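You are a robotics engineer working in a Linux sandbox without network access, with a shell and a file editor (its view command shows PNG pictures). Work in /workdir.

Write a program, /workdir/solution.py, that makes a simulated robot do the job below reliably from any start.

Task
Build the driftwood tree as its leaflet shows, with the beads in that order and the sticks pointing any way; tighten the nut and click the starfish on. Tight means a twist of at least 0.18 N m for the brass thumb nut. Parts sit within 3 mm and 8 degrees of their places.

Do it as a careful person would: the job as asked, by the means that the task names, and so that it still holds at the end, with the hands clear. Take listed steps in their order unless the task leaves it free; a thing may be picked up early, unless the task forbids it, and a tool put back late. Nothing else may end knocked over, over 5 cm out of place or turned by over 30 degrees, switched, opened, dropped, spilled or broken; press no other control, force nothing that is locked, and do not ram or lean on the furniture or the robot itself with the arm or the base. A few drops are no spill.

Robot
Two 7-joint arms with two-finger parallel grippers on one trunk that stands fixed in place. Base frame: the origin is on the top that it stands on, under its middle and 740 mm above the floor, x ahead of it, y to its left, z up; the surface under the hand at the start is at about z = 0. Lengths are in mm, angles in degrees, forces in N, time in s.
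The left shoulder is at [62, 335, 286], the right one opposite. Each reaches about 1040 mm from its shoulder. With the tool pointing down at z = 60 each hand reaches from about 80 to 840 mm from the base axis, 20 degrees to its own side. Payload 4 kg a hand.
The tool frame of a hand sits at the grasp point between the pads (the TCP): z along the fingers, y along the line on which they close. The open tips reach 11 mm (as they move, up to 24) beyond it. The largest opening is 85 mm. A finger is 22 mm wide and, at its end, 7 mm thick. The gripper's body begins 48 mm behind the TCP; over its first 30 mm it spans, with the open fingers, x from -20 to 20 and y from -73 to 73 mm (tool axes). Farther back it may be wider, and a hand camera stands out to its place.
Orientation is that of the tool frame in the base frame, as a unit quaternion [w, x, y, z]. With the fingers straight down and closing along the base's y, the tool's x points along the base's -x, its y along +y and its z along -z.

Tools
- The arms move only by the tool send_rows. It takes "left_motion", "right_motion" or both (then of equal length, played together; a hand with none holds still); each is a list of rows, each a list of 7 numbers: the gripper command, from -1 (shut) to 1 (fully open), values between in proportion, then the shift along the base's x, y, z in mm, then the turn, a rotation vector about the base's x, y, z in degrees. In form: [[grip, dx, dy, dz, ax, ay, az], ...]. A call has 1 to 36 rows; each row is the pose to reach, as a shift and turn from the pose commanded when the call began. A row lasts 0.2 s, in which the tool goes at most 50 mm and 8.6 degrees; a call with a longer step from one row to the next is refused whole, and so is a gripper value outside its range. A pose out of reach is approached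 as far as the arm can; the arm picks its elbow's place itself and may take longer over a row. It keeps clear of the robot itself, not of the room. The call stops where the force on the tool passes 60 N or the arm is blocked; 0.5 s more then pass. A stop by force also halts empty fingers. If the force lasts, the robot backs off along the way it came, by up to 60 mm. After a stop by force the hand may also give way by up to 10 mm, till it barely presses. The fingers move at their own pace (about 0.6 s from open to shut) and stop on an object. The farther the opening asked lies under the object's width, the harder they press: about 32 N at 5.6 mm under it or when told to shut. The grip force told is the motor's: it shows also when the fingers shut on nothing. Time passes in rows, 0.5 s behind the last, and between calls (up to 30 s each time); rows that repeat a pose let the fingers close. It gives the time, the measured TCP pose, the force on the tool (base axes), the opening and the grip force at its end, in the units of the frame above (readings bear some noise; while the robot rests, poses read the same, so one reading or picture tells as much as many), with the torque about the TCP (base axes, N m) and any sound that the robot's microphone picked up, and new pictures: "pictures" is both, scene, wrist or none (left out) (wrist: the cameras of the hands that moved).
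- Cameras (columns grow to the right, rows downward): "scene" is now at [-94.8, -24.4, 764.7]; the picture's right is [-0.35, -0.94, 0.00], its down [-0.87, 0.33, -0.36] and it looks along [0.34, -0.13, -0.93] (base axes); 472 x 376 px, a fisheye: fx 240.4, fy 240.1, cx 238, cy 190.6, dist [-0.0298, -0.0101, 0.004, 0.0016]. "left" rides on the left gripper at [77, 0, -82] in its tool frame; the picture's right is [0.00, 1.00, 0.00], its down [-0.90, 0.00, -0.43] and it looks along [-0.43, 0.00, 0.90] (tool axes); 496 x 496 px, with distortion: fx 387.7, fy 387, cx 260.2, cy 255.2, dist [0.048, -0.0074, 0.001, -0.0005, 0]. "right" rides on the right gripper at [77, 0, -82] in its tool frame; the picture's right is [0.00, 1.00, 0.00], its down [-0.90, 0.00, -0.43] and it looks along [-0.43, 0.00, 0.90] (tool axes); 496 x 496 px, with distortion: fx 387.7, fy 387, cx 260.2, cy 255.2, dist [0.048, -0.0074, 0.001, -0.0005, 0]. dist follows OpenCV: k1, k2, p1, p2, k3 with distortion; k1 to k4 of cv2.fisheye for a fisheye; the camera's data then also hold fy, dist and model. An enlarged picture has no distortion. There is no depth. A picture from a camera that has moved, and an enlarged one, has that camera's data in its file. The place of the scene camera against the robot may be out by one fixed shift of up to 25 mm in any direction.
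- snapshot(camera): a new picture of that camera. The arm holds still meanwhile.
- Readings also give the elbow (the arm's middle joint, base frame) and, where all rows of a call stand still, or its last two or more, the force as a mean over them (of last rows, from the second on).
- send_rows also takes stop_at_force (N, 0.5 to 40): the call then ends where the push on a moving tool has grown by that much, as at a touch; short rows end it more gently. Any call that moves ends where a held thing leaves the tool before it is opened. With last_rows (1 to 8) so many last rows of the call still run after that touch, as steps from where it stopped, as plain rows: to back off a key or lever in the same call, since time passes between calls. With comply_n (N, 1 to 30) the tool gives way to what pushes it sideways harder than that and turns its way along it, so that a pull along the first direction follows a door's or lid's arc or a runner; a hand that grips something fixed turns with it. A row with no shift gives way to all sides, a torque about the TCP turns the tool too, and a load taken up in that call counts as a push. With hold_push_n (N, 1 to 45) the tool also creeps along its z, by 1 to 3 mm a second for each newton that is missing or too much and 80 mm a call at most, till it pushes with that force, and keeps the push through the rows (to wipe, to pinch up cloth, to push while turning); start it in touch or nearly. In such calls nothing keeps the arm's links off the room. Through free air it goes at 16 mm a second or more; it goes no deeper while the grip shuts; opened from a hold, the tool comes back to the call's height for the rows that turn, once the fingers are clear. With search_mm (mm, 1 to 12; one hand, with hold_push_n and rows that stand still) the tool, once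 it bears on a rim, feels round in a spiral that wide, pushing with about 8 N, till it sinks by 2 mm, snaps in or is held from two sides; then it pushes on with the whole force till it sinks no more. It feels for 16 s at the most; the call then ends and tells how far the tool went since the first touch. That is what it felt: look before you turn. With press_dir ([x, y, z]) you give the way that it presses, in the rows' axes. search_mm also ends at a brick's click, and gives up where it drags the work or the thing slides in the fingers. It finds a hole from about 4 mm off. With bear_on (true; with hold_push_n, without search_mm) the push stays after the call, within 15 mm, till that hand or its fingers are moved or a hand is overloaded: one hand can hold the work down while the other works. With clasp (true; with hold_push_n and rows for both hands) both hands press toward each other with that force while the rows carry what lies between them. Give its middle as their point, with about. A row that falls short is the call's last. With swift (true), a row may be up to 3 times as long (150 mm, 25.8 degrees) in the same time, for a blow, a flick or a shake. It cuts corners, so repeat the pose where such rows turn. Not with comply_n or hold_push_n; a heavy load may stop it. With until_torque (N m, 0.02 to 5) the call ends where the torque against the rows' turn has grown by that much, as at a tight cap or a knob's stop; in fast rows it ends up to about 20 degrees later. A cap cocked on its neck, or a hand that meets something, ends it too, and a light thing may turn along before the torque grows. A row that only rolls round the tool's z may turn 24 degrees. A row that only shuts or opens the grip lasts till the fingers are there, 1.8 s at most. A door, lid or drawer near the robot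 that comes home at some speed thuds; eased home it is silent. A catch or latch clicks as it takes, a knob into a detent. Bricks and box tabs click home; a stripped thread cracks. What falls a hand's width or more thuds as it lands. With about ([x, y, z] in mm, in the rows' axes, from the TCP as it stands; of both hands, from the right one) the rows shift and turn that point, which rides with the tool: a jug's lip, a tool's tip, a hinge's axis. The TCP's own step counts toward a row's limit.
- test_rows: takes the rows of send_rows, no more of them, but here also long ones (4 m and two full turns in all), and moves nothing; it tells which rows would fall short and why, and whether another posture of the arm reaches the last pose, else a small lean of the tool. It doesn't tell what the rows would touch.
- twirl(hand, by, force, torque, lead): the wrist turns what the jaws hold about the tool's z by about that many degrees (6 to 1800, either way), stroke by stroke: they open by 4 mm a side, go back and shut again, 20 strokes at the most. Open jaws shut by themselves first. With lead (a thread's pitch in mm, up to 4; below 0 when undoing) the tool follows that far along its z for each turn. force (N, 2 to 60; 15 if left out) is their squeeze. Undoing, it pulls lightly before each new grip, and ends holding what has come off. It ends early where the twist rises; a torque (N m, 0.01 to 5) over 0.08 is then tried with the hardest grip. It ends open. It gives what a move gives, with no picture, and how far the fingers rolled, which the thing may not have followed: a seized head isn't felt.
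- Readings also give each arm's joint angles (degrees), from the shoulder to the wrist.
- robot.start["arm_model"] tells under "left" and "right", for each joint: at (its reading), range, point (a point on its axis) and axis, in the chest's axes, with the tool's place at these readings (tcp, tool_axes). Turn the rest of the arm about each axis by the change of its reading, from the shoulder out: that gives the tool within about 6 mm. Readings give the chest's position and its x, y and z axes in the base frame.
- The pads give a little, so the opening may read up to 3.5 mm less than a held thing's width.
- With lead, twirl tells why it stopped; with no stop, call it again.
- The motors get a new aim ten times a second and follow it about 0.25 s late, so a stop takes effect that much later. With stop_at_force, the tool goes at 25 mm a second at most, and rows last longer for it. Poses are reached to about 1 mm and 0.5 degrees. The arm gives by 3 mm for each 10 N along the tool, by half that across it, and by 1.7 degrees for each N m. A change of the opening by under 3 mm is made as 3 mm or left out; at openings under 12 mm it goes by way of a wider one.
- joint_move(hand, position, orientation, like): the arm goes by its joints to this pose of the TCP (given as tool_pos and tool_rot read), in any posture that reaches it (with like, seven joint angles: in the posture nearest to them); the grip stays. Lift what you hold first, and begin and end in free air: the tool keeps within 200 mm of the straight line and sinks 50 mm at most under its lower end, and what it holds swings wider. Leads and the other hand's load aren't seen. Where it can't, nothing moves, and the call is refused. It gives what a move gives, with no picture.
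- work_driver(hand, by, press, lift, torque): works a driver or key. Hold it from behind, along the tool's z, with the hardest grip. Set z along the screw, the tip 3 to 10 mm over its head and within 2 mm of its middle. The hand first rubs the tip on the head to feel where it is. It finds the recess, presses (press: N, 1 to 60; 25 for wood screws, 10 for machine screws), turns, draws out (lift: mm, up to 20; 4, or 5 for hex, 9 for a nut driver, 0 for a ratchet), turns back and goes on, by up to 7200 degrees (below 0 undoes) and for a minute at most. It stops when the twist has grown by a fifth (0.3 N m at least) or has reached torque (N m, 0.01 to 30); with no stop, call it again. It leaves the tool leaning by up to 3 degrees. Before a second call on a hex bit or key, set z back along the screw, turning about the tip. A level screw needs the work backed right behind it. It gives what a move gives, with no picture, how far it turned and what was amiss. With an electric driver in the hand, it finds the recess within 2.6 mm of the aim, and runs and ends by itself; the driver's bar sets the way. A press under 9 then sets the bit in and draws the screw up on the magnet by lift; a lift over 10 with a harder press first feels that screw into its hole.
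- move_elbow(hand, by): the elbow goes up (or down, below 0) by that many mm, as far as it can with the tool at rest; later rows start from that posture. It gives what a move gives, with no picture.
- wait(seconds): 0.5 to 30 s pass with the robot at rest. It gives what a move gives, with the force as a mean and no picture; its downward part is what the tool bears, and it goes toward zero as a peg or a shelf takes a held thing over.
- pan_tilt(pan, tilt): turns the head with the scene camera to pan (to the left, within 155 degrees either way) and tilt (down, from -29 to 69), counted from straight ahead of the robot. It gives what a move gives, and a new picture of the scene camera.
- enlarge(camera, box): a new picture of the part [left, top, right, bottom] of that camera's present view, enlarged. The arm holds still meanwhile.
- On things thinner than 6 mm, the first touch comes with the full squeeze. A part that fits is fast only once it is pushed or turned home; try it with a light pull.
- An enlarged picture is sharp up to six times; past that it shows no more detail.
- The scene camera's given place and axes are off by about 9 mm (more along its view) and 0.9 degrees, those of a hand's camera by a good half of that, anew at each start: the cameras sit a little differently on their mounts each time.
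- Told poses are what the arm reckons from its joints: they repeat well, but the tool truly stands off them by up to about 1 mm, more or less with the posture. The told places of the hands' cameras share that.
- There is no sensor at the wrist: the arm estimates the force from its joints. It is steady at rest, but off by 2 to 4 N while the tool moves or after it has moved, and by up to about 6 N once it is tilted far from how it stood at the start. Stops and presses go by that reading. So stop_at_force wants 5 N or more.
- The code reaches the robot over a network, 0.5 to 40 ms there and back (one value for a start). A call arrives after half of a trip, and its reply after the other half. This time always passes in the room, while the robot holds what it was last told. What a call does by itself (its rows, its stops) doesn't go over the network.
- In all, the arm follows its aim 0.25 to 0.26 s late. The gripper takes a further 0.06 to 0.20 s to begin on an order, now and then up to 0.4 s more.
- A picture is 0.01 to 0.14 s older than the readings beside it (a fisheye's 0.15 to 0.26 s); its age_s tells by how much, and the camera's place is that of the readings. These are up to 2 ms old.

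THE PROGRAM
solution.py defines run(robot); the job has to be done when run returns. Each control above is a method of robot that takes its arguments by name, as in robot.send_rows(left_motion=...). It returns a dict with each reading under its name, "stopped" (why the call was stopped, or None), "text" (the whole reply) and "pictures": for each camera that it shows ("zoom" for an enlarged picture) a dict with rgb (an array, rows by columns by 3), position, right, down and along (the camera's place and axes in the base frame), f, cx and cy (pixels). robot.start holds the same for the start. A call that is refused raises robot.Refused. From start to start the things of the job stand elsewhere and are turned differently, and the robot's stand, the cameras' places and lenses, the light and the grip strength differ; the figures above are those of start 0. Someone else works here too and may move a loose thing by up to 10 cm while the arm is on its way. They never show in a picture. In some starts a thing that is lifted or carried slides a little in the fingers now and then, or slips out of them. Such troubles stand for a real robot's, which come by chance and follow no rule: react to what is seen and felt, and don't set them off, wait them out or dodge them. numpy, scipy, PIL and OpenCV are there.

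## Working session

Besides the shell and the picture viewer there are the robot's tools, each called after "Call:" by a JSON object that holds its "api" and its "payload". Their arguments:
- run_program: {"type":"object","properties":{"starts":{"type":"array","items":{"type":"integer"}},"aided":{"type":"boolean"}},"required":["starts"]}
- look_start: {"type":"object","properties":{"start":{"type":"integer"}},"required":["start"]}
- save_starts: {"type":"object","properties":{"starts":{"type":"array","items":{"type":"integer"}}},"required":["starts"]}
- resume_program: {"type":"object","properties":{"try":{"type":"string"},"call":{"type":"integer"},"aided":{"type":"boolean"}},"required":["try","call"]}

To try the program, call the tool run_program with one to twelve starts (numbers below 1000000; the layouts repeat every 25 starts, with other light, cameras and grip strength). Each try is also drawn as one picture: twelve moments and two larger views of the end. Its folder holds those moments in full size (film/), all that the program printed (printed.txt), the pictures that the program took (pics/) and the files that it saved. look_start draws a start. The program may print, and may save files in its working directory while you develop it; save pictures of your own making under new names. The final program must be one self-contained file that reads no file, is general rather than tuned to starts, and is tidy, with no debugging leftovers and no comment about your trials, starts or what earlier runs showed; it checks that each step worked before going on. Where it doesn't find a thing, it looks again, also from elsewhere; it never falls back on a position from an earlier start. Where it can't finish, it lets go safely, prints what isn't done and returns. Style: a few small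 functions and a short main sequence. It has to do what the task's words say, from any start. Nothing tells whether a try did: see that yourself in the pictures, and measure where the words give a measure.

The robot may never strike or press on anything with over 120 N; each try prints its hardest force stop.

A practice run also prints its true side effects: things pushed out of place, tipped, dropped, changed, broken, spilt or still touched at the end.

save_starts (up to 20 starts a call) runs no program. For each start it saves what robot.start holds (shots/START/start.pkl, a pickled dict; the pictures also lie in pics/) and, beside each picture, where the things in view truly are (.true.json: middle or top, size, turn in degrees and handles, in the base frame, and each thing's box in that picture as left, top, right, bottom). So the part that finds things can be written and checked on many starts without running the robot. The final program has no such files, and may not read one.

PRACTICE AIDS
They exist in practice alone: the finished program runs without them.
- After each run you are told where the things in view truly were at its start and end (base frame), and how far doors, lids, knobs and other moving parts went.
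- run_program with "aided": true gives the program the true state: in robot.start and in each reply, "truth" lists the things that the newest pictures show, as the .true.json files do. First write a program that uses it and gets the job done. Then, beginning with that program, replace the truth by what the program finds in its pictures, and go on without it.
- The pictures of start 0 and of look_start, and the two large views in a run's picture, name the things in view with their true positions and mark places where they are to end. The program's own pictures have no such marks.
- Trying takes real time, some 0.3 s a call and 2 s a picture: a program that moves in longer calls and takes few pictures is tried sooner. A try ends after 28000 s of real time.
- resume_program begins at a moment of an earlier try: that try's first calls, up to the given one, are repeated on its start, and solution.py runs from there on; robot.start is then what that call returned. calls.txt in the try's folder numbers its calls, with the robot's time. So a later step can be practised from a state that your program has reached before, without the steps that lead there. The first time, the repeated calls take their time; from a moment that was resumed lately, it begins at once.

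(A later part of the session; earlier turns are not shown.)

```bash
cd /workdir && cat dev/src/a_head.py dev/src/b_view.py dev/src/c_find.py
```

```text
"""Builds the driftwood tree: sticks and beads down the rod, the nut tight, the starfish on top.

Lengths are in mm, angles in degrees, places in the base frame. A heading is the level direction
in which the hand camera stands off the fingers; a tilt leans the fingers that way.
"""
from collections import namedtuple

import cv2
import numpy as np
from scipy import ndimage
from scipy.optimize import least_squares
from scipy.spatial.transform import Rotation

# The kit. A tint is [log(red / green), log(blue / green)], less that of the table top.
Part = namedtuple("Part", "name tint length width height")
TABLE, WOOD, STONE, BRASS, CORAL = (0, 0), (0.24, -0.19), (0.22, -0.20), (0.43, -1.14), (0.70, -0.59)
STICKS = [Part(name + " stick", WOOD, length, 28, 16) for name, length in (
    ("longest", 225), ("long", 196), ("longish", 166),
    ("shortish", 133), ("short", 106), ("shortest", 75))]
BEADS = [Part(name + " bead", tint, 24, 24, 12) for name, tint in (
    ("green", (-0.41, -0.43)), ("blue", (-0.30, 0.44)), ("white", (0.13, -0.11)),
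    ("brown", (0.64, -0.47)), ("teal", (-0.61, -0.08)))]
NUT = Part("nut", BRASS, 27, 27, 11)
STAR = Part("starfish", CORAL, 80, 35, 24)  # placed and gripped at the tips of its two legs
STAR_MIDDLE, STAR_MOUTH, STAR_LEAN = -16, np.array([18, 0, 12]), 97  # as it lies, from there along its heading
FOOT_SIDE, FOOT_TOP, COLLAR_TOP, ROD_TOP, ROD_RADIUS = 125, 28, 44, 227, 3
THREAD_START, STAR_SEAT = 206, 216  # where the nut's underside meets the thread, and the starfish's ends
LEAFLET_WIDTH, LEAFLET_DEPTH, LEAFLET_TOP = 420, 193, 265

UP = np.array([0.0, 0.0, 1.0])
Place = namedtuple("Place", "xy heading")


class Setback(Exception):
    """A step did not work out; it may when tried again."""


# ---------------------------------------------------------------- geometry

def turn(axis, angle):
    """The rotation matrix about a base axis, or a stack of them."""
    vectors = np.outer(angle, np.eye(3)["xyz".index(axis)])
    return Rotation.from_rotvec(vectors, degrees=True).as_matrix().reshape(*np.shape(angle), 3, 3)


def attitude(heading, tilt):
    """The tool's axes at a heading and a tilt from straight down."""
    return turn("z", heading) @ turn("y", -tilt) @ np.diag([1.0, -1.0, -1.0])


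def unit(heading):
    angle = np.radians(heading)
    return np.stack([np.cos(angle), np.sin(angle)], axis=-1)


def bearing(vector):
    return float(np.degrees(np.arctan2(vector[1], vector[0])))


def wrap(angle, period=360):
    return (angle + period / 2) % period - period / 2


def at_height(xy, z):
    return np.array([xy[0], xy[1], z], float)


def apart(a, b):
    return np.linalg.norm(np.asarray(a) - np.asarray(b), axis=-1)


def corners(xy, heading, length, width):
    along, across = unit(heading) * length / 2, unit(heading + 90) * width / 2
    return xy + np.array([along + across, along - across, -along - across, -along + across])


def finger_reach(opening):
    """How far the finger tips stand out beyond the TCP."""
    return np.sqrt(57 ** 2 - (opening / 2 - 6) ** 2) - 33


# ---------------------------------------------------------------- pictures

def log_colours(rgb):
    """Per pixel: log(red / green), log(blue / green) and log brightness."""
    logs = np.log(cv2.GaussianBlur(rgb.astype(np.float32), (0, 0), 0.6) + 4)
    return np.dstack([logs[..., 0] - logs[..., 1], logs[..., 2] - logs[..., 1], logs.mean(axis=2)])


def table_tint(pictures):
    """The table's colour in one camera's pictures: it is the bluest large area."""
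    tints = np.concatenate([log_colours(p["rgb"])[::4, ::4, :2].reshape(-1, 2) for p in pictures])
    blueness = tints[:, 1] - tints[:, 0]
    tint = np.median(tints[blueness > np.percentile(blueness, 80)], axis=0)
    for _ in range(3):
        tint = np.median(tints[apart(tints, tint) < 0.07], axis=0)
    return tint


class View:
    """A hand camera's picture with the tool's pose; mount is the camera's shift and turn."""

    def __init__(self, picture, pose, opening, tint=(0, 0), mount=np.zeros(6)):
        self.picture, self.pose, self.opening = picture, pose, opening
        self.adjust(tint, mount)

    def adjust(self, tint, mount):
        told = np.column_stack([self.picture[k] for k in ("right", "down", "along")])
        self.origin = self.picture["position"] + told @ mount[:3]
        self.axes = told @ Rotation.from_rotvec(mount[3:], degrees=True).as_matrix()
        self.tint = np.float32([*tint, 0])
        return self

    def pixel(self, points):
        camera, local = self.picture, (points - self.origin) @ self.axes
        depth = np.maximum(local[..., 2], 1)
        x, y = np.clip(local[..., 0] / depth, -1.2, 1.2), np.clip(local[..., 1] / depth, -1.2, 1.2)
        k1, k2, p1, p2 = camera.get("dist", np.zeros(4))[:4]
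        r2 = x * x + y * y
        gain = 1 + k1 * r2 + k2 * r2 * r2 + 2 * p1 * y + 2 * p2 * x
        return np.stack([camera["cx"] + camera["f"] * (x * gain + p2 * r2),
                         camera["cy"] + camera.get("fy", camera["f"]) * (y * gain + p1 * r2)], axis=-1)

    def slide(self, point, z):
        """The point at height z on the line of sight through the given one."""
        return self.origin + (point - self.origin) * (z - self.origin[2]) / (point[2] - self.origin[2])

    def behind_fingers(self, points):
        position, axes = self.pose
        eye, rays = (self.origin - position) @ axes, (points - self.origin) @ axes
        hidden = False
        for face in (12, -12):
            hit = eye + rays * ((face - eye[0]) / np.minimum(rays[..., :1], -1e-3))
            hidden |= (hit[..., 2] < finger_reach(self.opening) + 4) & (abs(hit[..., 1]) > self.opening / 2 - 2)
        return hidden

    def colours(self, points):
        """Tint and brightness at a grid of points; NaN where the picture does not reach."""
        pixels = self.pixel(points).astype(np.float32)
        return cv2.remap(log_colours(self.picture["rgb"]) - self.tint, pixels, None, cv2.INTER_LINEAR,
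                         borderValue=(np.nan,) * 3)


class Patch:
    """What a view shows of a level square, as if from straight above; rows run along x."""

    def __init__(self, view, centre, half, step, fingers=False):
        ticks = np.arange(-half, half + step / 2, step)
        self.view, self.step, self.z = view, step, centre[2]
        self.corner = centre[:2] + ticks[0]
        points = np.stack(np.meshgrid(ticks, ticks, [0], indexing="ij"), axis=-1)[:, :, 0] + centre
        self.colours = view.colours(points)
        self.seen = np.isfinite(self.colours[..., 0]) & (fingers | ~view.behind_fingers(points))
        self.colours[~self.seen] = np.nan
        self.tint, self.light = self.colours[..., :2], self.colours[..., 2]

    def like(self, tint, tolerance):
        return apart(self.tint, tint) < tolerance

    def xy(self, cell):
        return self.corner + self.step * np.asarray(cell, float)

    def sample(self, layer, xy):
        cells = np.clip(np.rint((xy - self.corner) / self.step).astype(int), 0, len(layer) - 1)
        return layer[cells[..., 0], cells[..., 1]]

    def smooth(self, layer, sigma):
        return cv2.GaussianBlur(np.float32(layer), (0, 0), sigma / self.step)

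    def offsets(self, half):
        """The level offsets of the cells of a template."""
        count = int(half / self.step)
        return np.moveaxis(np.mgrid[-count:count + 1, -count:count + 1], 0, -1) * self.step

    def peak(self, score):
        """Where a score is highest, to a fraction of a cell, and its value there."""
        row, column = np.unravel_index(np.argmax(score[1:-1, 1:-1]), np.subtract(score.shape, 2))
        near = score[row:row + 3, column:column + 3]
        nudge = [(a - c) / min(2 * (a - 2 * b + c), -1e-9) for a, b, c in (near[:, 1], near[1])]
        return self.xy(np.array([row, column]) + 1 + np.clip(nudge, -1, 1)), float(near[1, 1])


def template_score(layer, inside, outside):
    """At each cell: the layer's mean under one mask less its mean under the other."""
    kernel = inside / inside.sum() - outside / outside.sum()
    return cv2.filter2D(np.float32(layer), -1, np.float32(kernel), borderType=cv2.BORDER_REPLICATE)


# ---------------------------------------------------------------- finding the parts

RING = unit(np.arange(0, 360, 30))


def dark_spots(patch):
    """Middles of spots of a hole's size that are darker than nearly all their rim."""
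    light = patch.smooth(np.nan_to_num(patch.light), 1.2)
    rim = np.sort([ndimage.shift(light, -7.5 * way / patch.step, order=0) for way in RING], axis=0)
    contrast = np.where(patch.smooth(patch.seen, 2) > 0.98, rim[2] - light, 0)
    peaks = (contrast > 0.3) & (contrast == ndimage.maximum_filter(contrast, int(9 / patch.step)))
    for cell in np.argwhere(peaks):
        around = patch.xy(cell) + patch.offsets(5.5)
        shade = patch.sample(light, around)
        weight = np.clip((shade.min() + np.median(shade[0])) / 2 - shade, 0, 0.15) + 1e-9
        yield (around * weight[..., None]).sum(axis=(0, 1)) / weight.sum()


def measure_stick(patch, hole):
    """The heading of the stick round a hole, and the length that each end in sight gives."""
    headings, steps = np.arange(0, 360, 3), np.arange(8, 130.0)
    rays = hole + unit(headings)[:, None] * steps[:, None]
    tints = patch.sample(patch.tint, rays)
    wood = ndimage.binary_closing(apart(tints, WOOD) < np.minimum(apart(tints, TABLE), 0.2), np.ones((1, 5)), border_value=1)
    runs = np.cumprod(wood, axis=1).sum(axis=1)
    spans = runs + np.roll(runs, len(runs) // 2) + 2 * steps[0]
    best = int(np.argmax(ndimage.gaussian_filter1d(spans.astype(float), 1, mode="wrap")))
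    if spans[best] < 55 or not 20 < spans[(best + len(runs) // 4) % len(runs)] < 42:
        return None
    body = np.vstack([ray[:run] for ray, run in zip(rays, runs)]) - hole
    body = body[abs(body @ unit(headings[best] + 90)) < 20]
    heading = bearing(np.linalg.eigh(body.T @ body)[1][:, 1])
    ridge = hole + np.outer(np.r_[-28:-7, 8:29], unit(heading))
    flanks = ridge + np.multiply.outer([[-27, -22, -17], [17, 22, 27]], unit(heading + 90))[:, :, None]
    free = patch.sample(patch.like(TABLE, 0.14), flanks).any(axis=1).mean(axis=1)
    if free.min() < 0.6 or not np.std(patch.sample(patch.light, ridge)) < 0.22:
        return None
    ends = [best, (best + len(runs) // 2) % len(runs)]
    beyond = [hole + np.outer(runs[end] + steps[0] + [6, 10], unit(headings[end])) for end in ends]
    clear = [patch.sample(patch.like(TABLE, 0.14), points).all() for points in beyond]
    return heading, 2 * (runs[ends][clear] + steps[0])


def tinted_like(part, tint):
    return apart(part.tint, tint) < 0.05 + 0.17 * np.hypot(*part.tint)


def name_part(patch, hole):
    """The part that a hole belongs to, its heading, and whether one end alone told its length."""
    rim = patch.sample(patch.colours, hole + 7.5 * RING)
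    colour = np.median(rim, axis=0)
    tint, strength = colour[:2], np.hypot(*colour[:2])
    if not (apart(rim[:, :2], tint) < 0.08 + 0.2 * strength).sum() >= 9:
        return None
    stick = measure_stick(patch, hole) if apart(tint, WOOD) < 0.08 else None
    if stick and len(stick[1]) and np.ptp(stick[1]) < 30:
        part = min(STICKS, key=lambda s: abs(s.length - stick[1].mean()))
        return (part, stick[0], len(stick[1]) < 2) if abs(part.length - stick[1].mean()) < 13 else None
    around = patch.sample(patch.colours, hole + np.vstack([radius * RING for radius in range(17, 30, 3)]))
    part, table = min(BEADS + [NUT], key=lambda p: apart(p.tint, tint)), apart(around[:, :2], TABLE) < 0.14
    alike = apart(around * [1, 1, 0.3], colour * [1, 1, 0.3]) < 0.05 + 0.4 * strength
    joined = ~table & (alike | (apart(around[:, :2], CORAL) < 0.25))
    if table.mean() < 0.55 or joined.mean() > 0.09 or not tinted_like(part, tint):
        return None
    return (part, 0, False) if strength > 0.3 or colour[2] > np.median(around[table, 2]) + 0.25 else None


def find_star(patch):
    """The starfish's place, with the heading in which its socket points, if it is in sight."""
    labels, count = ndimage.label(ndimage.binary_fill_holes(patch.like(CORAL, 0.3)))
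    brass = patch.xy(np.argwhere(patch.tint[..., 1] - 0.6 * patch.tint[..., 0] < -0.95)) if count else []
    for label in 1 + np.flatnonzero(abs(np.bincount(labels.ravel())[1:] * patch.step ** 2 - 1000) < 350):
        cells = patch.xy(np.argwhere(labels == label))
        middle = cells.mean(axis=0)
        spokes, socket = (cells - middle) @ [1, 1j], brass[abs(apart(brass, middle) - 28) < 12]
        arms = (spokes ** 5 / np.maximum(abs(spokes), 1) ** 3).sum() / (abs(spokes) ** 2).sum()
        if abs(arms) > 0.2 and len(socket) * patch.step ** 2 > 40:
            rough = bearing(np.median(socket, axis=0) - middle)
            heading = rough + wrap(np.degrees(np.angle(arms)) / 5 + 180 - rough, 72)
            return Place(middle - STAR_MIDDLE * unit(heading), heading)
    return None


def find_parts(view, xy, half, step):
    """What lies on the table round xy: for each find the part, its place and whether it is in doubt."""
    patch = Patch(view, at_height(xy, 12), half, step)
    for hole in dark_spots(patch):
        named = name_part(patch, hole)
        if named:
            part, heading, doubt = named
            yield part, Place(view.slide(at_height(hole, patch.z), part.height - 1)[:2], heading), doubt
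    star = find_star(patch)
    if star:
        yield STAR, star, False


def find_rod_tip(view, xy, half):
    """The middle of the rod's top near xy, or None: the round end of a brass bar of its width."""
    patch = Patch(view, at_height(xy, ROD_TOP - 1), half, 0.15 if half < 25 else 0.4)
    brassy = np.nan_to_num(np.clip((-patch.tint[..., 1] - 0.3) / 0.3, 0, 1))
    tail = view.slide(at_height(xy, ROD_TOP - 13), patch.z)[:2] - xy
    offsets = patch.offsets(12)
    along = offsets @ tail / (tail @ tail)
    off_axis = apart(offsets, np.clip(along, 0, 1)[..., None] * tail)
    edge, ahead = np.clip((ROD_RADIUS - off_axis) / patch.step + 0.5, 0, 1), along < 1
    rough, score = patch.peak(template_score(brassy, edge * ahead, (1 - edge) * ahead * (off_axis < 5)))
    return rough if score > 0.5 else None



def find_rings(view, centre, radii):
    """The middle of round edges of these radii near a point at their height, or None."""
    patch = Patch(view, centre, max(radii) + 9, 0.15, fingers=True)
    along_x, along_y = np.gradient(patch.smooth(np.nan_to_num(patch.colours), 0.2), patch.step, axis=(0, 1))
    edges, offsets = ((along_x + 1j * along_y) ** 2).sum(axis=2), patch.offsets(max(radii) + 1) @ [1, 1j]
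    edges /= abs(edges) + 0.15 ** 2
    weight = sum(np.exp(-((abs(offsets) - radius) / 0.25) ** 2) for radius in radii)
    kernel = weight * np.exp(2j * np.angle(offsets)) / weight.sum()
    xy, score = patch.peak(sum(cv2.filter2D(np.float32(side(edges)), -1, np.float32(side(kernel)))
                               for side in (np.real, np.imag)))
    return xy if score > 0.35 else None
```

```bash
cd /workdir && cat dev/src/d_table.py dev/src/e_plan.py dev/src/f_hand.py
```

```text
# ---------------------------------------------------------------- finding the larger things

MAP_MIDDLE, MAP_HALF, MAP_STEP = np.array([400.0, -100.0]), 840, 3
MAP_CELLS = 2 * MAP_HALF // MAP_STEP + 1


def map_cells(xy):
    return np.clip(np.rint((xy - MAP_MIDDLE + MAP_HALF) / MAP_STEP), 0, MAP_CELLS - 1).astype(np.int32)


def overlay(views, z):
    return [Patch(view, at_height(MAP_MIDDLE, z), MAP_HALF, MAP_STEP) for view in views]


def match_shape(patch, layer, headings, shape):
    """Score and place of the best fit; shape(along, across) gives the masks inside and outside."""
    offsets, fits = patch.offsets(250), []
    for heading in headings:
        xy, score = patch.peak(template_score(layer, *shape(offsets @ unit(heading), offsets @ unit(heading + 90))))
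        fits.append((score, Place(xy, heading)))
    return max(fits, key=lambda fit: fit[0])


def find_foot(views):
    def square(along, across):
        out = np.maximum(abs(along), abs(across)) - FOOT_SIDE / 2
        return (out < 0) & (out > -35), (out > 3) & (out < 25)

    patches = overlay(views, FOOT_TOP)
    stone = sum(p.like(STONE, 0.15) for p in patches) / np.maximum(sum(p.seen for p in patches), 1)
    table = np.any([p.like(TABLE, 0.12) for p in patches], axis=0)
    score, place = match_shape(patches[0], np.where(table, 0, 0.5 + stone / 2), range(0, 90, 6), square)
    return place if score > 0.5 else None


def map_table(views):
    """Two masks of the map's cells: the table top, and what on it is covered in every view."""
    bare = ndimage.binary_opening(np.any([p.like(TABLE, 0.13) for p in overlay(views, 0)], axis=0), np.ones((3, 3)))
    labels, _ = ndimage.label(bare)
    largest = np.uint8(labels == 1 + np.argmax(np.bincount(labels.ravel())[1:]))
    top = cv2.fillConvexPoly(largest, cv2.convexHull(cv2.findNonZero(largest)), 1) > 0
    return top, ndimage.binary_opening(top & ~bare, np.ones((4, 4)))


def find_leaflet(views, covered):
    def front_edge(along, across):
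        out = np.maximum(-along, abs(across) - LEAFLET_WIDTH / 2)
        return (out < 0) & (along < 50), (out > 0) & (out < 20) & (along < 50)

    score, edge = match_shape(overlay(views[:1], 0)[0], covered, range(-30, 31, 2), front_edge)
    return Place(edge.xy + unit(edge.heading) * (LEAFLET_DEPTH / 2 - 4), edge.heading) if score > 0.6 else None


# ---------------------------------------------------------------- planning

SHOULDER, UPPER_ARM, FOREARM, HAND_LENGTH, ARM_RADIUS = np.array([62.0, 335.0, 286.0]), 421, 314, 310, 55
CAMERA_PLACE, CAMERA_AXES = np.array([77, 0, -82]), np.array([[0, 1, 0], [-0.903, 0, -0.43], [-0.43, 0, 0.903]])
JOINT_SIGNS = {1: np.array([-1, 1, 1, 1, 1, 1, 1]), -1: np.array([1, 1, -1, 1, -1, 1, -1])}
JOINT_LIMITS = np.array([175, 126, 175, 145, 130, 117, 175])
SWIVELS = np.arange(-75, 76, 15)
TRAVEL = 360     # height of the TCP on the way from one place to another
THREAD_TILT = 50  # so the rod passes the camera, which then looks down through a held part's hole
Posture = namedtuple("Posture", "position axes joints")
Stance = namedtuple("Stance", "cost hand heading tilt position top")


def normalise(vectors):
    return vectors / np.linalg.norm(vectors, axis=-1, keepdims=True)


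def ball_joint(rotation):
    """The three angles of a shoulder or wrist that give a rotation."""
    return np.degrees([np.arctan2(rotation[..., 1, 2], rotation[..., 0, 2]),
                       np.arccos(np.clip(rotation[..., 2, 2], -1, 1)),
                       np.arctan2(rotation[..., 2, 1], -rotation[..., 2, 0])])


def solve_arm(side, wrist, axes, swivel):
    """Joint angles for places of the wrist, tool axes and swivels of the elbow from on top."""
    shoulder, swivel = SHOULDER * [1, side, 1], np.radians(swivel)[..., None]
    span, way = apart(wrist, shoulder)[..., None], normalise(wrist - shoulder)
    high = normalise(UP - way[..., 2:] * way)
    out = high * np.cos(swivel) + np.cross(way, high) * np.sin(swivel)
    ahead = np.clip((UPPER_ARM ** 2 - FOREARM ** 2 + span ** 2) / (2 * span * UPPER_ARM), -1, 1)
    upper, hinge = way * ahead + out * np.sqrt(1 - ahead ** 2), np.cross(out, way)
    fore = normalise(wrist - shoulder - UPPER_ARM * upper)
    upper_axes, fore_axes = (np.stack([np.cross(hinge, link), hinge, link], axis=-1) for link in (upper, fore))
    pan, lean, roll = ball_joint(upper_axes)
    back, bend = abs(pan) + abs(roll) > 180, np.degrees(np.arccos(np.clip((upper * fore).sum(axis=-1), -1, 1)))
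    joints = [wrap(pan + 180 * back), np.where(back, -lean, lean), wrap(roll + 180 * back), bend,
              *ball_joint(np.swapaxes(fore_axes, -1, -2) @ axes * [-1, -1, 1])]
    return np.stack(joints, axis=-1) * JOINT_SIGNS[side]


def follow_arm(side, joints):
    """For joint angles: the TCP, the tool's axes and points along the arm."""
    links = [turn(axis, angle) for axis, angle in zip("zyzyzyz", np.moveaxis(joints * JOINT_SIGNS[side], -1, 0))]
    upper = links[0] @ links[1] @ links[2]
    fore = upper @ links[3]
    axes = fore @ links[4] @ links[5] @ links[6] * [-1, -1, 1]
    shoulder = SHOULDER * [1, side, 1]
    elbow = shoulder + UPPER_ARM * upper[..., 2]
    wrist = elbow + FOREARM * fore[..., 2]
    arm = [elbow + (end - elbow) * share for end, shares in ((wrist, (0, 0.25, 0.5, 0.75)), (shoulder, (0.2, 0.35)))
           for share in shares]
    return wrist + HAND_LENGTH * axes[..., 2], axes, np.stack(arm, axis=-2)


def joint_margin(joints):
    """Degrees to spare before a limit, a straight elbow or a straight wrist."""
    spare = (JOINT_LIMITS - abs(joints)).min(axis=-1)
    return np.minimum.reduce([spare, joints[..., 3] - 15, joints[..., 5] - 10])


def hand_spheres(opening):
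    """The hand as spheres in the tool frame: rows of x, y, z and radius."""
    half, tip = opening / 2, finger_reach(opening)
    left = np.array([[6, half + 4, tip - 5, 5], [-6, half + 4, tip - 5, 5], [4, half + 6, tip - 20, 8],
                     [-4, half + 6, tip - 20, 8], [0, half + 10, -16, 13], [0, 0.4 * half + 32, -52, 23],
                     [0, 22, -75, 25], [-40, 3, -95, 21], [82, 18, -97, 24], [45, 12, -150, 42]])
    middle = [[0, 0, -105, 42]] + [[0, 0, z, 49] for z in (-160, -210, -260, -310)]
    return np.vstack([left, left * [1, -1, 1, 1], middle])


class Block:
    """Something in the way: an outline or a mask of the map's cells, up to a height."""

    def __init__(self, shape, top):
        if shape.dtype != bool:
            shape = cv2.fillConvexPoly(np.zeros((MAP_CELLS,) * 2, np.uint8), map_cells(shape)[:, ::-1].copy(), 1) > 0
        self.top, self.distance = top, MAP_STEP * cv2.distanceTransform(np.uint8(~shape), cv2.DIST_L2, 5).clip(0, 999)


def post(xy, radius, top):
    return Block(xy + radius * unit(np.arange(0, 360, 15)), top)


ROBOT = [post((-10, 0), 55, 900), post(SHOULDER[:2], 55, 400), post(SHOULDER[:2] * [1, -1], 55, 400)]
TABLE_TOP = Block(np.ones((MAP_CELLS,) * 2, bool), 30)
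OTHER_ARM = {side: post(SHOULDER[:2] * [1, -side], 60, 800) for side in (1, -1)}


def clearance(blocks, centres, radii):
    """The least gap between the blocks and spheres listed along the last axis."""
    cells = map_cells(centres[..., :2])
    gaps = [np.hypot(b.distance[cells[..., 0], cells[..., 1]], np.maximum(centres[..., 2] - b.top, 0)) for b in blocks]
    return (np.min(gaps, axis=0) - radii).min(axis=-1)


def penalty(spare, scale):
    return np.where(spare > 0, np.exp(-np.maximum(spare, 0) / scale), np.inf)


def grasp_point(part, tilt):
    """Where the middle of a held part's underside is in the tool frame; the fingers just clear the table."""
    off_middle = 11 * tilt / THREAD_TILT
    lift = (3.5 if part is NUT else 1.2) + (11 - off_middle) * np.sin(np.radians(tilt))
    return np.array([-off_middle, 0, finger_reach(part.width - 2)]) - lift * (UP @ attitude(0, tilt))


def spine(part, middle, headings):
    """Points along a level part, at places and headings."""
    along = unit(headings)[..., None, :] * np.linspace(-0.5, 0.5, 11)[:, None] * (part.length - part.width)
    return middle[..., None, :] + along @ np.eye(2, 3)


def room_for(blocks, part, middle, headings):
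    return clearance(blocks, spine(part, middle, headings), part.width / 2 + 3)


def hand_gap(blocks, spheres, places, axes):
    return clearance(blocks, places[..., None, :] + spheres[:, :3] @ np.swapaxes(axes, -1, -2), spheres[:, 3])


def find_stance(hand, blocks, target, headings, tilt, point=np.zeros(3), opening=85, bias=0):
    """The easiest posture in which a point of the tool comes straight down on a target."""
    headings, blocks = np.asarray(headings, float), blocks + [OTHER_ARM[hand.side]]
    axes = attitude(headings, tilt)
    position = target - axes @ point
    places = np.linspace(np.maximum(position, [-np.inf, -np.inf, TRAVEL]), position, 6)
    joints = solve_arm(hand.side, (places - HAND_LENGTH * axes[..., 2])[:, :, None], axes[:, None], SWIVELS)
    gap = hand_gap(blocks, hand_spheres(opening), places, axes).min(axis=0)
    bias = bias + 2 * penalty(gap, 8) + 0.3 * penalty(gap, 30) + sum(
        2 * (abs(wrap(headings - old.heading)) < 40) * (apart(position, old.position) < 40) for old in hand.shunned)
    cost = (bias[:, None] + penalty(joint_margin(joints).min(axis=0), 12) + (SWIVELS / 150) ** 2
            + penalty(60 - abs(np.diff(joints[..., 3:], axis=0)).max(axis=(0, -1)), 12)
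            + penalty(clearance(blocks, follow_arm(hand.side, joints)[2], ARM_RADIUS).min(axis=0), 30)
            + abs(joints[0] - hand.joints)[..., 3:].max(axis=-1) / 500)
    best, swivel = np.unravel_index(np.argmin(cost), cost.shape)
    top = Posture(places[0, best], axes[best], joints[0, best, swivel])
    return Stance(cost[best, swivel], hand, headings[best], tilt, position[best], top)


def carrying_way(hand, blocks, goal):
    """Postures that take a load to a goal: all joints turn evenly, some in a bow that keeps it clear."""
    part, tilt, point, _ = hand.load
    load = point + spine(part, np.zeros(3), 0) @ attitude(0, tilt)
    spheres = np.vstack([hand_spheres(part.width), np.c_[load, np.full(len(load), part.width)]])
    bows = np.mgrid[-30:31:30, -30:31:15, 0:1, -30:16:15, 0:1, -30:31:30, 0:1].reshape(7, -1).T
    share = np.linspace(0, 1, 13)[1:-1, None]
    joints = hand.joints + share * (goal.joints - hand.joints) + np.sin(np.pi * share) * bows[:, None]
    places, axes, arm = follow_arm(hand.side, joints)
    blocks = blocks + [OTHER_ARM[hand.side], TABLE_TOP]
    gap = np.minimum(hand_gap(blocks, spheres, places, axes), clearance(blocks, arm, ARM_RADIUS - 15))
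    cost = (penalty(gap, 25) + penalty(joint_margin(joints), 4)).sum(axis=1) + apart(bows, 0) / 100
    best = np.argmin(cost)
    if cost[best] == np.inf:
        raise Setback("there is no free way to carry it")
    return [Posture(*posture) for posture in zip(places[best], axes[best], joints[best])]


# ---------------------------------------------------------------- the hands

class Hand:
    """One arm with its gripper and camera."""

    def __init__(self, robot, name):
        self.robot, self.name, self.side = robot, name, 1 if name == "left" else -1
        self.tint, self.mount = TABLE, np.zeros(6)
        self.grip, self.load, self.parked, self.shunned = 1.0, None, False, []
        self.heard = ""
        self.note(robot.start)

    def note(self, reply):
        w, x, y, z = reply[self.name + "_tool_rot"]
        self.axes = Rotation.from_quat([x, y, z, w]).as_matrix()
        self.position, self.joints, self.force, self.opening = (
            np.array(reply[f"{self.name}_{key}"], float)
            for key in ("tool_pos", "joint angles", "wrist_force", "gripper_width"))
        self.aim = self.position, self.axes
        self.heard += str(reply.get("heard", ""))

    def do(self, control, **arguments):
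        try:
            reply = getattr(self.robot, control)(**arguments)
        except self.robot.Refused as refusal:
            raise Setback(f"{control} was refused: {refusal}") from None
        self.note(reply)
        if self.load and self.opening < self.load.part.width - 8:
            self.load = None
            raise Setback("it slipped out of the fingers")
        return reply

    def send(self, steps, **options):
        return self.do("send_rows", **{self.name + "_motion": [[self.grip, *map(float, s)] for s in steps]}, **options)

    def move(self, position, axes=None, touch=None):
        """Goes straight to a pose; with touch (N), tells whether it met something on the way."""
        axes = self.aim[1] if axes is None else axes
        way = np.r_[position - self.aim[0], Rotation.from_matrix(axes @ self.aim[1].T).as_rotvec(degrees=True)]
        count = 1 + int(max(np.linalg.norm(way[:3]) / 30, np.linalg.norm(way[3:]) / 7))
        steps = np.outer(np.arange(1, count + 1) / count, way)
        stopped = self.send(steps, **({"stop_at_force": touch} if touch else {}))["stopped"]
        if stopped and touch:
            return True
        if stopped or apart(position, self.position) > 5:
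            raise Setback(f"the {self.name} arm did not get through ({stopped or 'out of reach'})")
        self.aim = position, axes
        return False

    def set_opening(self, width):
        self.grip, aim = float(min(width / 42.5 - 1, 1)), self.aim
        self.send(np.zeros((1, 6)))
        self.aim = aim

    def twirl(self, angle, torque):
        """Turns the nut between the fingers; tells why that ended early, if it did."""
        reason = self.do("twirl", hand=self.name, by=angle, lead=0.5, torque=torque)["stopped"] or ""
        self.grip = float(self.opening / 42.5 - 1)
        if "nothing" in reason:
            raise Setback("the fingers did not close on the nut")
        return reason

    def rise(self):
        if self.position[2] < TRAVEL - 10:
            self.move(at_height(self.aim[0], TRAVEL))

    def hop(self, posture):
        position, axes, joints = posture
        reply = self.do("joint_move", hand=self.name, position=position.tolist(), like=joints.tolist(),
                        orientation=np.roll(Rotation.from_matrix(axes).as_quat(), 1).tolist())
        if reply["stopped"] or apart(position, self.position) > 5:
            raise Setback(f"the {self.name} arm did not get through ({reply['stopped']})")
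        self.aim = position, axes

    def swing(self, goal, blocks):
        """Goes by the joints, at travel height, to a posture; with a load in short hops."""
        self.rise()
        for posture in carrying_way(self, blocks, goal) if self.load else []:
            if abs(posture.joints - self.joints).max() > 25:
                self.hop(posture)
        self.hop(goal)

    def look(self, centre=None, half=0):
        """A view from here; with a centre, one enlarged to about half mm round it."""
        if centre is None:
            return self.view(self.robot.snapshot(camera=self.name)["pictures"][self.name])
        lens, origin = self.robot.start["pictures"][self.name], self.position + self.axes @ CAMERA_PLACE
        whole = self.view({**lens, "position": origin, **dict(zip(("right", "down", "along"), CAMERA_AXES @ self.axes.T))})
        size = np.clip(half * lens["f"] / apart(centre, origin), 42, 240)
        middle = np.clip(whole.pixel(centre), size, len(lens["rgb"]) - 1 - size)
        box = [int(edge) for edge in (*(middle - size), *(middle + size))]
        return self.view(self.robot.enlarge(camera=self.name, box=box)["pictures"]["zoom"])

    def view(self, picture):
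        return View(picture, (self.position, self.axes), self.opening, self.tint, self.mount)
```

```bash
cd /workdir && cat dev/src/g_bench.py
```

```text
# ---------------------------------------------------------------- the bench

ORDER = [part for pair in zip(STICKS, BEADS + [NUT]) for part in pair] + [STAR]
LOOKOUTS = np.array([[230, 330], [200, 120], [430, 70], [430, 320], [380, 560]])
ROUND = np.arange(0, 360, 15)
Load = namedtuple("Load", "part tilt point skew")  # skew: the hand's heading less the part's


def outline(part, place):
    return Block(corners(*place, part.length, part.width), part.height)


class Bench:
    """The two hands, and what is known of the things on the table."""

    def __init__(self, robot):
        self.hands = [Hand(robot, "left"), Hand(robot, "right")]
        self.dice = np.random.default_rng(0)
        self.fitted, self.loose, self.foot = {}, {}, None
        self.scenery, self.edge, self.stance = ROBOT, None, None

    def park(self, hand):
        if not hand.parked:
            rest = find_stance(hand, ROBOT, np.array([330, hand.side * 560, 460]), [hand.side * 20], 25)
            hand.swing(rest.top, self.scenery + self.tree())
            hand.parked = True

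    def go(self, stance):
        """Takes one hand to the top of a stance, with the other out of its way."""
        if stance.cost == np.inf:
            raise Setback("no arm finds a free way there")
        self.park(self.hands[stance.hand is self.hands[0]])
        self.stance, stance.hand.parked = stance, False
        stance.hand.swing(stance.top, self.scenery + self.tree())
        return stance.hand

    def tour(self, hand, shift):
        """Views straight down from high above a hand's half of the table."""
        views = []
        for xy in (LOOKOUTS + shift) * [1, hand.side]:
            stance = find_stance(hand, ROBOT, at_height(xy, 450), hand.side * np.array([-20, 20]), 25, bias=[0, 0.5])
            if stance.cost < np.inf:
                views.append(self.go(stance).look())
        hand.tint = table_tint([view.picture for view in views])
        return [view.adjust(hand.tint, hand.mount) for view in views]

    def survey(self):
        """Looks over the table, from other places too while something is missing."""
        views = []
        for shift in (0, 1, 1):
            for hand in self.hands:
                views += self.tour(hand, shift * self.dice.uniform(-20, 70, 2))
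            if self.take_stock(views):
                return
        if not self.foot:
            raise Setback("the stone foot is not in sight")

    def take_stock(self, views):
        """Places the foot, the loose parts and all else from the views; tells whether nothing is missing."""
        sights = {}
        for view in views:
            for part, place, doubt in find_parts(view, view.origin[:2], 400, 1.25):
                if part not in self.fitted:
                    sights.setdefault(part, []).append((apart(place.xy, view.origin[:2]) + 500 * doubt, place))
        self.loose = {part: min(seen, key=lambda sight: sight[0])[1] for part, seen in sights.items()}
        top, covered = map_table(views)
        self.foot, leaflet, self.edge = find_foot(views), find_leaflet(views, covered), Block(~top, 0)
        slope = [Block(corners(*leaflet, LEAFLET_DEPTH * (1 - k / 10), LEAFLET_WIDTH), LEAFLET_TOP * (k + 1) / 10)
                 for k in range(10) if leaflet]
        for known in ROBOT + slope + self.tree() + [outline(*item) for item in self.loose.items()]:
            covered &= known.distance > (45 if known in ROBOT else 18)
        labels, _ = ndimage.label(covered)
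        large = (np.bincount(labels.ravel()) * MAP_STEP ** 2 > 150 ** 2)[labels]
        self.scenery = ROBOT + slope + [Block(covered, 90), Block(covered & large, LEAFLET_TOP)]
        held = [hand.load.part for hand in self.hands if hand.load]
        return bool(self.foot and leaflet) and {*self.loose, *self.fitted, *held} == set(ORDER)

    def seat(self):
        """The height at which the next part is to rest."""
        return COLLAR_TOP + sum(part.height for part in self.fitted)

    def tree(self):
        if not self.foot:
            return []
        tops = COLLAR_TOP + np.cumsum([part.height for part in self.fitted])
        return [Block(corners(*self.foot, FOOT_SIDE, FOOT_SIDE), FOOT_TOP), post(self.foot.xy, 14, ROD_TOP)] + [
            Block(corners(self.foot.xy, heading, part.length, part.width + part.length / 8), top)
            for (part, heading), top in zip(self.fitted.items(), tops)]

    def around(self, part, with_tree=True):
        """All that is in the way of handling a part."""
        others = [outline(other, place) for other, place in self.loose.items() if other is not part]
        return self.scenery + others + (self.tree() if with_tree else [])
```

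```bash
cd /workdir && cat dev/src/h_steps.py dev/src/z_run.py
```

```text
# ---------------------------------------------------------------- choosing a way

def cheapest(stances):
    return min(stances, key=lambda stance: stance.cost)


def ready_hold(part):
    """The tilt at which a part is picked for the rod, the tilt there, and its hole's mouth in the tool frame."""
    tilt = 0 if part is NUT else THREAD_TILT
    if part is STAR:
        return tilt, tilt - STAR_LEAN, grasp_point(part, tilt) + STAR_MOUTH @ attitude(0, tilt)
    return tilt, tilt, grasp_point(part, tilt)


def table_stance(hand, blocks, part, place, tilt, bias=0):
    """How a hand best takes a part from a place on the table, or lays it there."""
    headings = np.add(place.heading, [0] if part is STAR else [0, 180] if part in STICKS else ROUND)
    return find_stance(hand, blocks, at_height(place.xy, 0), headings, tilt, grasp_point(part, tilt), part.width + PLAY, bias)


def rod_stance(bench, hand, part):
    """A way onto the rod that leaves room to get at the parts still on the table."""
    blocks, seat = bench.around(part, with_tree=False), at_height(bench.foot.xy, bench.seat())
    bias, spines = penalty(room_for(blocks, part, seat, ROUND), 10), spine(part, seat, ROUND)[..., :2]
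    for other, place in bench.loose.items():
        if other is not part:
            bias += np.exp((80 - apart(spines, place.xy).min(axis=1)) / 25)
    return find_stance(hand, blocks, seat, ROUND, *ready_hold(part)[1:], part.width + PLAY, bias)


def pick_stance(blocks, part, place, onward):
    """The best grip from which the same hand goes on to one of the onward stances."""
    return cheapest(table_stance(s.hand, blocks, part, place, ready_hold(part)[0], s.cost) for s in onward)


def lay_stance(bench, hand):
    """A way to a free spot from which the held part can be taken to the rod."""
    part, tilt, _, skew = hand.load
    blocks, onward = bench.around(part), [rod_stance(bench, h, part) for h in bench.hands]
    spots = np.mgrid[170:580:30, -700:450:30, 0:1].reshape(3, -1).T
    room = room_for(blocks + [bench.edge], part, spots[:, None], ROUND)
    lays = []
    for index in np.argsort(-np.minimum(room, 45) + bench.dice.uniform(0, 20, room.shape), axis=None)[:80]:
        spot, heading = np.unravel_index(index, room.shape)
        place = Place(spots[spot, :2], ROUND[heading])
        bias = penalty(room[spot, heading], 15) + min(pick_stance(blocks, part, place, onward).cost, 20)
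        lays.append(table_stance(hand, blocks, part, Place(place.xy, place.heading + skew), tilt, bias))
    return cheapest(lays)


# ---------------------------------------------------------------- the steps

PLAY = 14     # how much wider than a part the fingers come to it and leave it
TWIST = 0.25  # N m; well over what counts as tight, and short of where the fingers slip
HOLE_RINGS, NUT_RINGS = (3.6, 4.6), (3.1, 13.3)


def sight_rod(hand, xy, half):
    view = hand.look(at_height(xy, ROD_TOP), half + 8)
    tip = find_rod_tip(view, xy, half)
    if tip is None:
        raise Setback("the rod's tip is not where it was")
    return view, tip


def fit_mount(sights):
    """The camera's shift and turn under which all sights of the rod's tip agree, and that place."""
    pixels = [view.pixel(at_height(tip, ROD_TOP - 1)) for view, tip in sights]

    def misses(guess):
        tip = at_height(guess[6:], ROD_TOP - 1)
        views = [view.adjust(view.tint[:2], guess[:6]) for view, _ in sights]
        off = [(v.pixel(tip) - pixel) * apart(tip, v.origin) / v.picture["f"] for v, pixel in zip(views, pixels)]
        return np.r_[np.ravel(off) / 0.3, guess[:6] / [4, 4, 4, 0.5, 0.5, 0.5]]

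    fit = least_squares(misses, np.r_[np.zeros(6), sights[-1][1]], loss="soft_l1")
    if abs(fit.fun[:-6]).max() > 5:
        raise Setback("the sights of the rod's tip disagree")
    return fit.x[:6], fit.x[6:]


def calibrate(bench, hand):
    """Finds how a hand's camera sits, by looking at the rod's tip from several sides."""
    xy, sights = bench.foot.xy, []
    sides = [find_stance(hand, bench.scenery, at_height(xy, ROD_TOP + 45), start + np.arange(0, 45, 15), 0)
             for start in range(0, 360, 90)]
    for stance in sorted(sides, key=lambda s: s.cost)[:3]:
        if stance.cost < np.inf:
            bench.go(stance).move(at_height(xy + 40 * unit(stance.heading + 90 * (-1) ** len(sights)), TRAVEL))
            sights.append(sight_rod(hand, xy, 24))
            hand.move(stance.position)
            sights.append(sight_rod(hand, sights[-1][1], 14))
    if len(sights) >= 4:
        hand.mount, xy = fit_mount(sights)
        bench.foot = Place(xy, bench.foot.heading)


def sight_part(hand, part, place):
    """A part's place from a close look."""
    finds = find_parts(hand.look(), place.xy, part.length / 2 + 45, 0.7)
    for named, found, _ in finds:
        if named is part and apart(found.xy, place.xy) < 16:
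            swing = wrap(found.heading - place.heading, 180) if part.length > part.width else 0
            if abs(swing) < 12:
                return found.xy, swing
    raise Setback("it is not where it was")


def pick(bench, part, stance):
    hand, place, heading = bench.go(stance), bench.loose[part], stance.heading
    point = grasp_point(part, stance.tilt)
    hand.set_opening(85)
    for height in (150, 45):
        axes = attitude(heading, stance.tilt)
        hand.move(at_height(place.xy, height) - axes @ point, axes)
        xy, swing = sight_part(hand, part, place)
        place, heading = Place(xy, place.heading + swing), heading + swing
    axes = attitude(heading, stance.tilt)
    hand.set_opening(part.width + PLAY)
    hand.move(at_height(place.xy, part.height + 6) - axes @ point, axes)
    target = at_height(place.xy, 0) - axes @ point
    if hand.move(target, touch=8) and hand.position[2] > target[2] + 3:
        raise Setback("the fingers met something")
    hand.set_opening(0)
    if abs(hand.opening - part.width + 2) > 5:
        hand.set_opening(part.width + PLAY)
        raise Setback("the fingers did not close on it")
    hand.load = Load(part, stance.tilt, point, heading - place.heading)
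    del bench.loose[part]
    hand.rise()


def let_go(hand):
    part, hand.load = hand.load.part, None
    hand.set_opening(part.width + PLAY)


def lay_down(bench, hand):
    part, _, point, skew = hand.load
    stance = lay_stance(bench, hand)
    bench.go(stance).move(stance.position + 25 * UP)
    hand.move(stance.position, touch=7)
    let_go(hand)
    bench.loose[part] = Place((hand.position + hand.axes @ point)[:2], stance.heading - skew)
    hand.rise()


def fetch(bench, part):
    """Picks a part up ready for the rod; one that lies badly for that is first laid elsewhere."""
    if part not in bench.loose:
        raise Setback("it is not in sight")
    blocks, onward = bench.around(part), [rod_stance(bench, hand, part) for hand in bench.hands]
    stance = pick_stance(blocks, part, bench.loose[part], onward)
    if stance.cost > 4:
        xy, heading = bench.loose[part]
        detour = cheapest(table_stance(hand, blocks, part, Place(xy, heading + skew), tilt)
                          for hand in bench.hands for skew in (0, 180) for tilt in np.linspace(0, THREAD_TILT, 7))
        pick(bench, part, detour)
        lay_down(bench, detour.hand)
        stance = pick_stance(blocks, part, bench.loose[part], onward)
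    pick(bench, part, stance)
    return stance.hand


def find_hole(hand):
    """The mouth of the held part's hole in the tool frame, from a look between the fingers."""
    part, _, point, _ = hand.load
    top = hand.position + hand.axes @ point + (part.height - 0.5) * UP
    hole = find_rings(hand.look(top, 18), top, NUT_RINGS if part is NUT else HOLE_RINGS)
    if hole is None:
        raise Setback("its hole is not in sight between the fingers")
    dbg("   hole off", (hole - top[:2]) @ unit(bearing(hand.axes[:, 1]) - 90), (hole - top[:2]) @ hand.axes[:2, 1])
    return point + at_height(hole - top[:2], 0) @ hand.axes


def locate_rod(bench, stance, height, back, aside):
    """Takes a hand to a height beside the rod, and measures where the rod's tip is."""
    shift = -back * unit(stance.heading) - aside * unit(stance.heading + 90)
    bench.go(stance).move(stance.position + at_height(shift, height - bench.seat()))
    bench.foot = Place(sight_rod(stance.hand, bench.foot.xy, 14)[1], bench.foot.heading)


def start_on_rod(bench, hand, mouth):
    """Feeds a held part's hole over the rod's tip; gives the TCP's place for the mouth at height 0."""
    bottom = at_height(bench.foot.xy, 0) - hand.aim[1] @ mouth
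    for height in (20, 5):
        hand.move(bottom + (ROD_TOP + height) * UP)
    hand.move(bottom + (ROD_TOP - 7) * UP, touch=9)
    if hand.position[2] - bottom[2] > ROD_TOP - 4:
        hand.send(np.zeros((1, 6)), hold_push_n=8, search_mm=4, press_dir=[0, 0, -1])
        bottom = at_height(hand.position, bottom[2])
    if hand.position[2] - bottom[2] > ROD_TOP - 4:
        raise Setback("its hole missed the rod")
    return bottom


def thread(bench, part):
    """Takes a stick, a bead or the nut down the rod as far as it slides."""
    hand = fetch(bench, part)
    stance = rod_stance(bench, hand, part)
    locate_rod(bench, stance, ROD_TOP + 15, 36, 26)
    bottom = start_on_rod(bench, hand, find_hole(hand))
    rest = THREAD_START if part is NUT else bench.seat()
    if hand.position[2] - bottom[2] > rest + 2:
        hand.move(bottom + (rest + 0.5) * UP, touch=12)
    let_go(hand)
    hand.move(hand.aim[0] + at_height(-12 * unit(stance.heading), 25))
    hand.rise()
    if not tops_the_tree(bench, hand, part):
        raise Setback("it is not seen on the tree")
    bench.fitted[part] = stance.heading


def tops_the_tree(bench, hand, part):
    """Whether a hand above the tree sees the part as the next on the rod."""
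    top = at_height(bench.foot.xy, bench.seat() + part.height - 1)
    patch = Patch(hand.look(top, 40), top, 12, 0.5)
    tint = np.nanmedian(patch.sample(patch.tint, top[:2] + 8 * RING), axis=0)
    dbg("   top tint", part.name, str(np.round(tint - part.tint, 3)))
    return tinted_like(part, tint)


def tighten(bench):
    """Runs the nut down its thread and tightens it."""
    top = at_height(bench.foot.xy, bench.seat() + 3)
    grip = top + (finger_reach(NUT.width) - NUT.height + 1) * UP
    stance = cheapest(find_stance(hand, bench.scenery, grip, ROUND, 0) for hand in bench.hands)
    hand = bench.go(stance)
    hand.set_opening(NUT.width + PLAY)
    hand.move(grip + at_height(-50 * unit(stance.heading), 60))
    xy = find_rings(hand.look(top, 28), top, NUT_RINGS[1:])
    if xy is None:
        raise Setback("the nut is not in sight on the rod")
    dbg("   nut off", xy - bench.foot.xy)
    bench.foot = Place(xy, bench.foot.heading)
    hand.move(at_height(xy, grip[2] + 30))
    for _ in range(8):
        if hand.move(at_height(xy, grip[2] + 2), stance.top.axes, touch=9):
            raise Setback("the fingers met something")
        if "torque asked for" in hand.twirl(720, TWIST):
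            break
    else:
        raise Setback("the nut does not come tight")
    hand.twirl(60, TWIST + 0.05)
    hand.rise()


def click_on(bench):
    """Stands the starfish on the rod, pushes it home and tries it with a light pull."""
    hand = fetch(bench, STAR)
    locate_rod(bench, rod_stance(bench, hand, STAR), ROD_TOP + 45, 30, 0)
    bottom = start_on_rod(bench, hand, ready_hold(STAR)[2])
    for force in (20, 28):
        hand.move(bottom + (STAR_SEAT - 8) * UP, touch=force)
        if hand.move(hand.position + 7 * UP, touch=6) and "snap" in hand.heard:
            break
    else:
        raise Setback("it did not click")
    bench.fitted[STAR], hand.load = 0, None
    hand.set_opening(70)
    hand.move(hand.aim[0] - 50 * hand.axes[:, 2])
    hand.rise()


def recover(bench, part):
    """Gets the hands clear and empty, and finds everything anew."""
    bench.stance.hand.shunned.append(bench.stance)
    for hand in bench.hands:
        hand.rise()
        if not hand.load:
            hand.set_opening(85)
    bench.survey()
    for hand in bench.hands:
        if hand.load:
            lay_down(bench, hand)
    if part and part not in bench.loose:
        stance = cheapest(rod_stance(bench, hand, part) for hand in bench.hands)
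        if tops_the_tree(bench, bench.go(stance), part):
            bench.fitted[part] = stance.heading


def persist(bench, part, step, *arguments):
    """Does a step, and after a setback looks round and tries again."""
    for attempt in range(6):
        try:
            if attempt:
                recover(bench, part)
            return None if part in bench.fitted else step(bench, *arguments)
        except Setback as setback:
            trouble = setback
    raise trouble


def withdraw(bench, hand):
    """Leaves a hand empty and out of the way."""
    try:
        hand.rise()
        if hand.load:
            lay_down(bench, hand)
        bench.park(hand)
    except Setback as setback:
        print(f"The {hand.name} hand could not be parked: {setback}.")


def run(robot):
    bench = Bench(robot)
    try:
        bench.survey()
        for hand in bench.hands:
            persist(bench, None, calibrate, hand)
        for part in ORDER[:-1]:
            persist(bench, part, thread, part)
        persist(bench, None, tighten)
        persist(bench, STAR, click_on)
    except Setback as setback:
        print(f"Stopped: {setback}. Not on the tree:", ", ".join(part.name for part in ORDER if part not in bench.fitted))
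    for hand in bench.hands:
        withdraw(bench, hand)
    save_state(bench)
```

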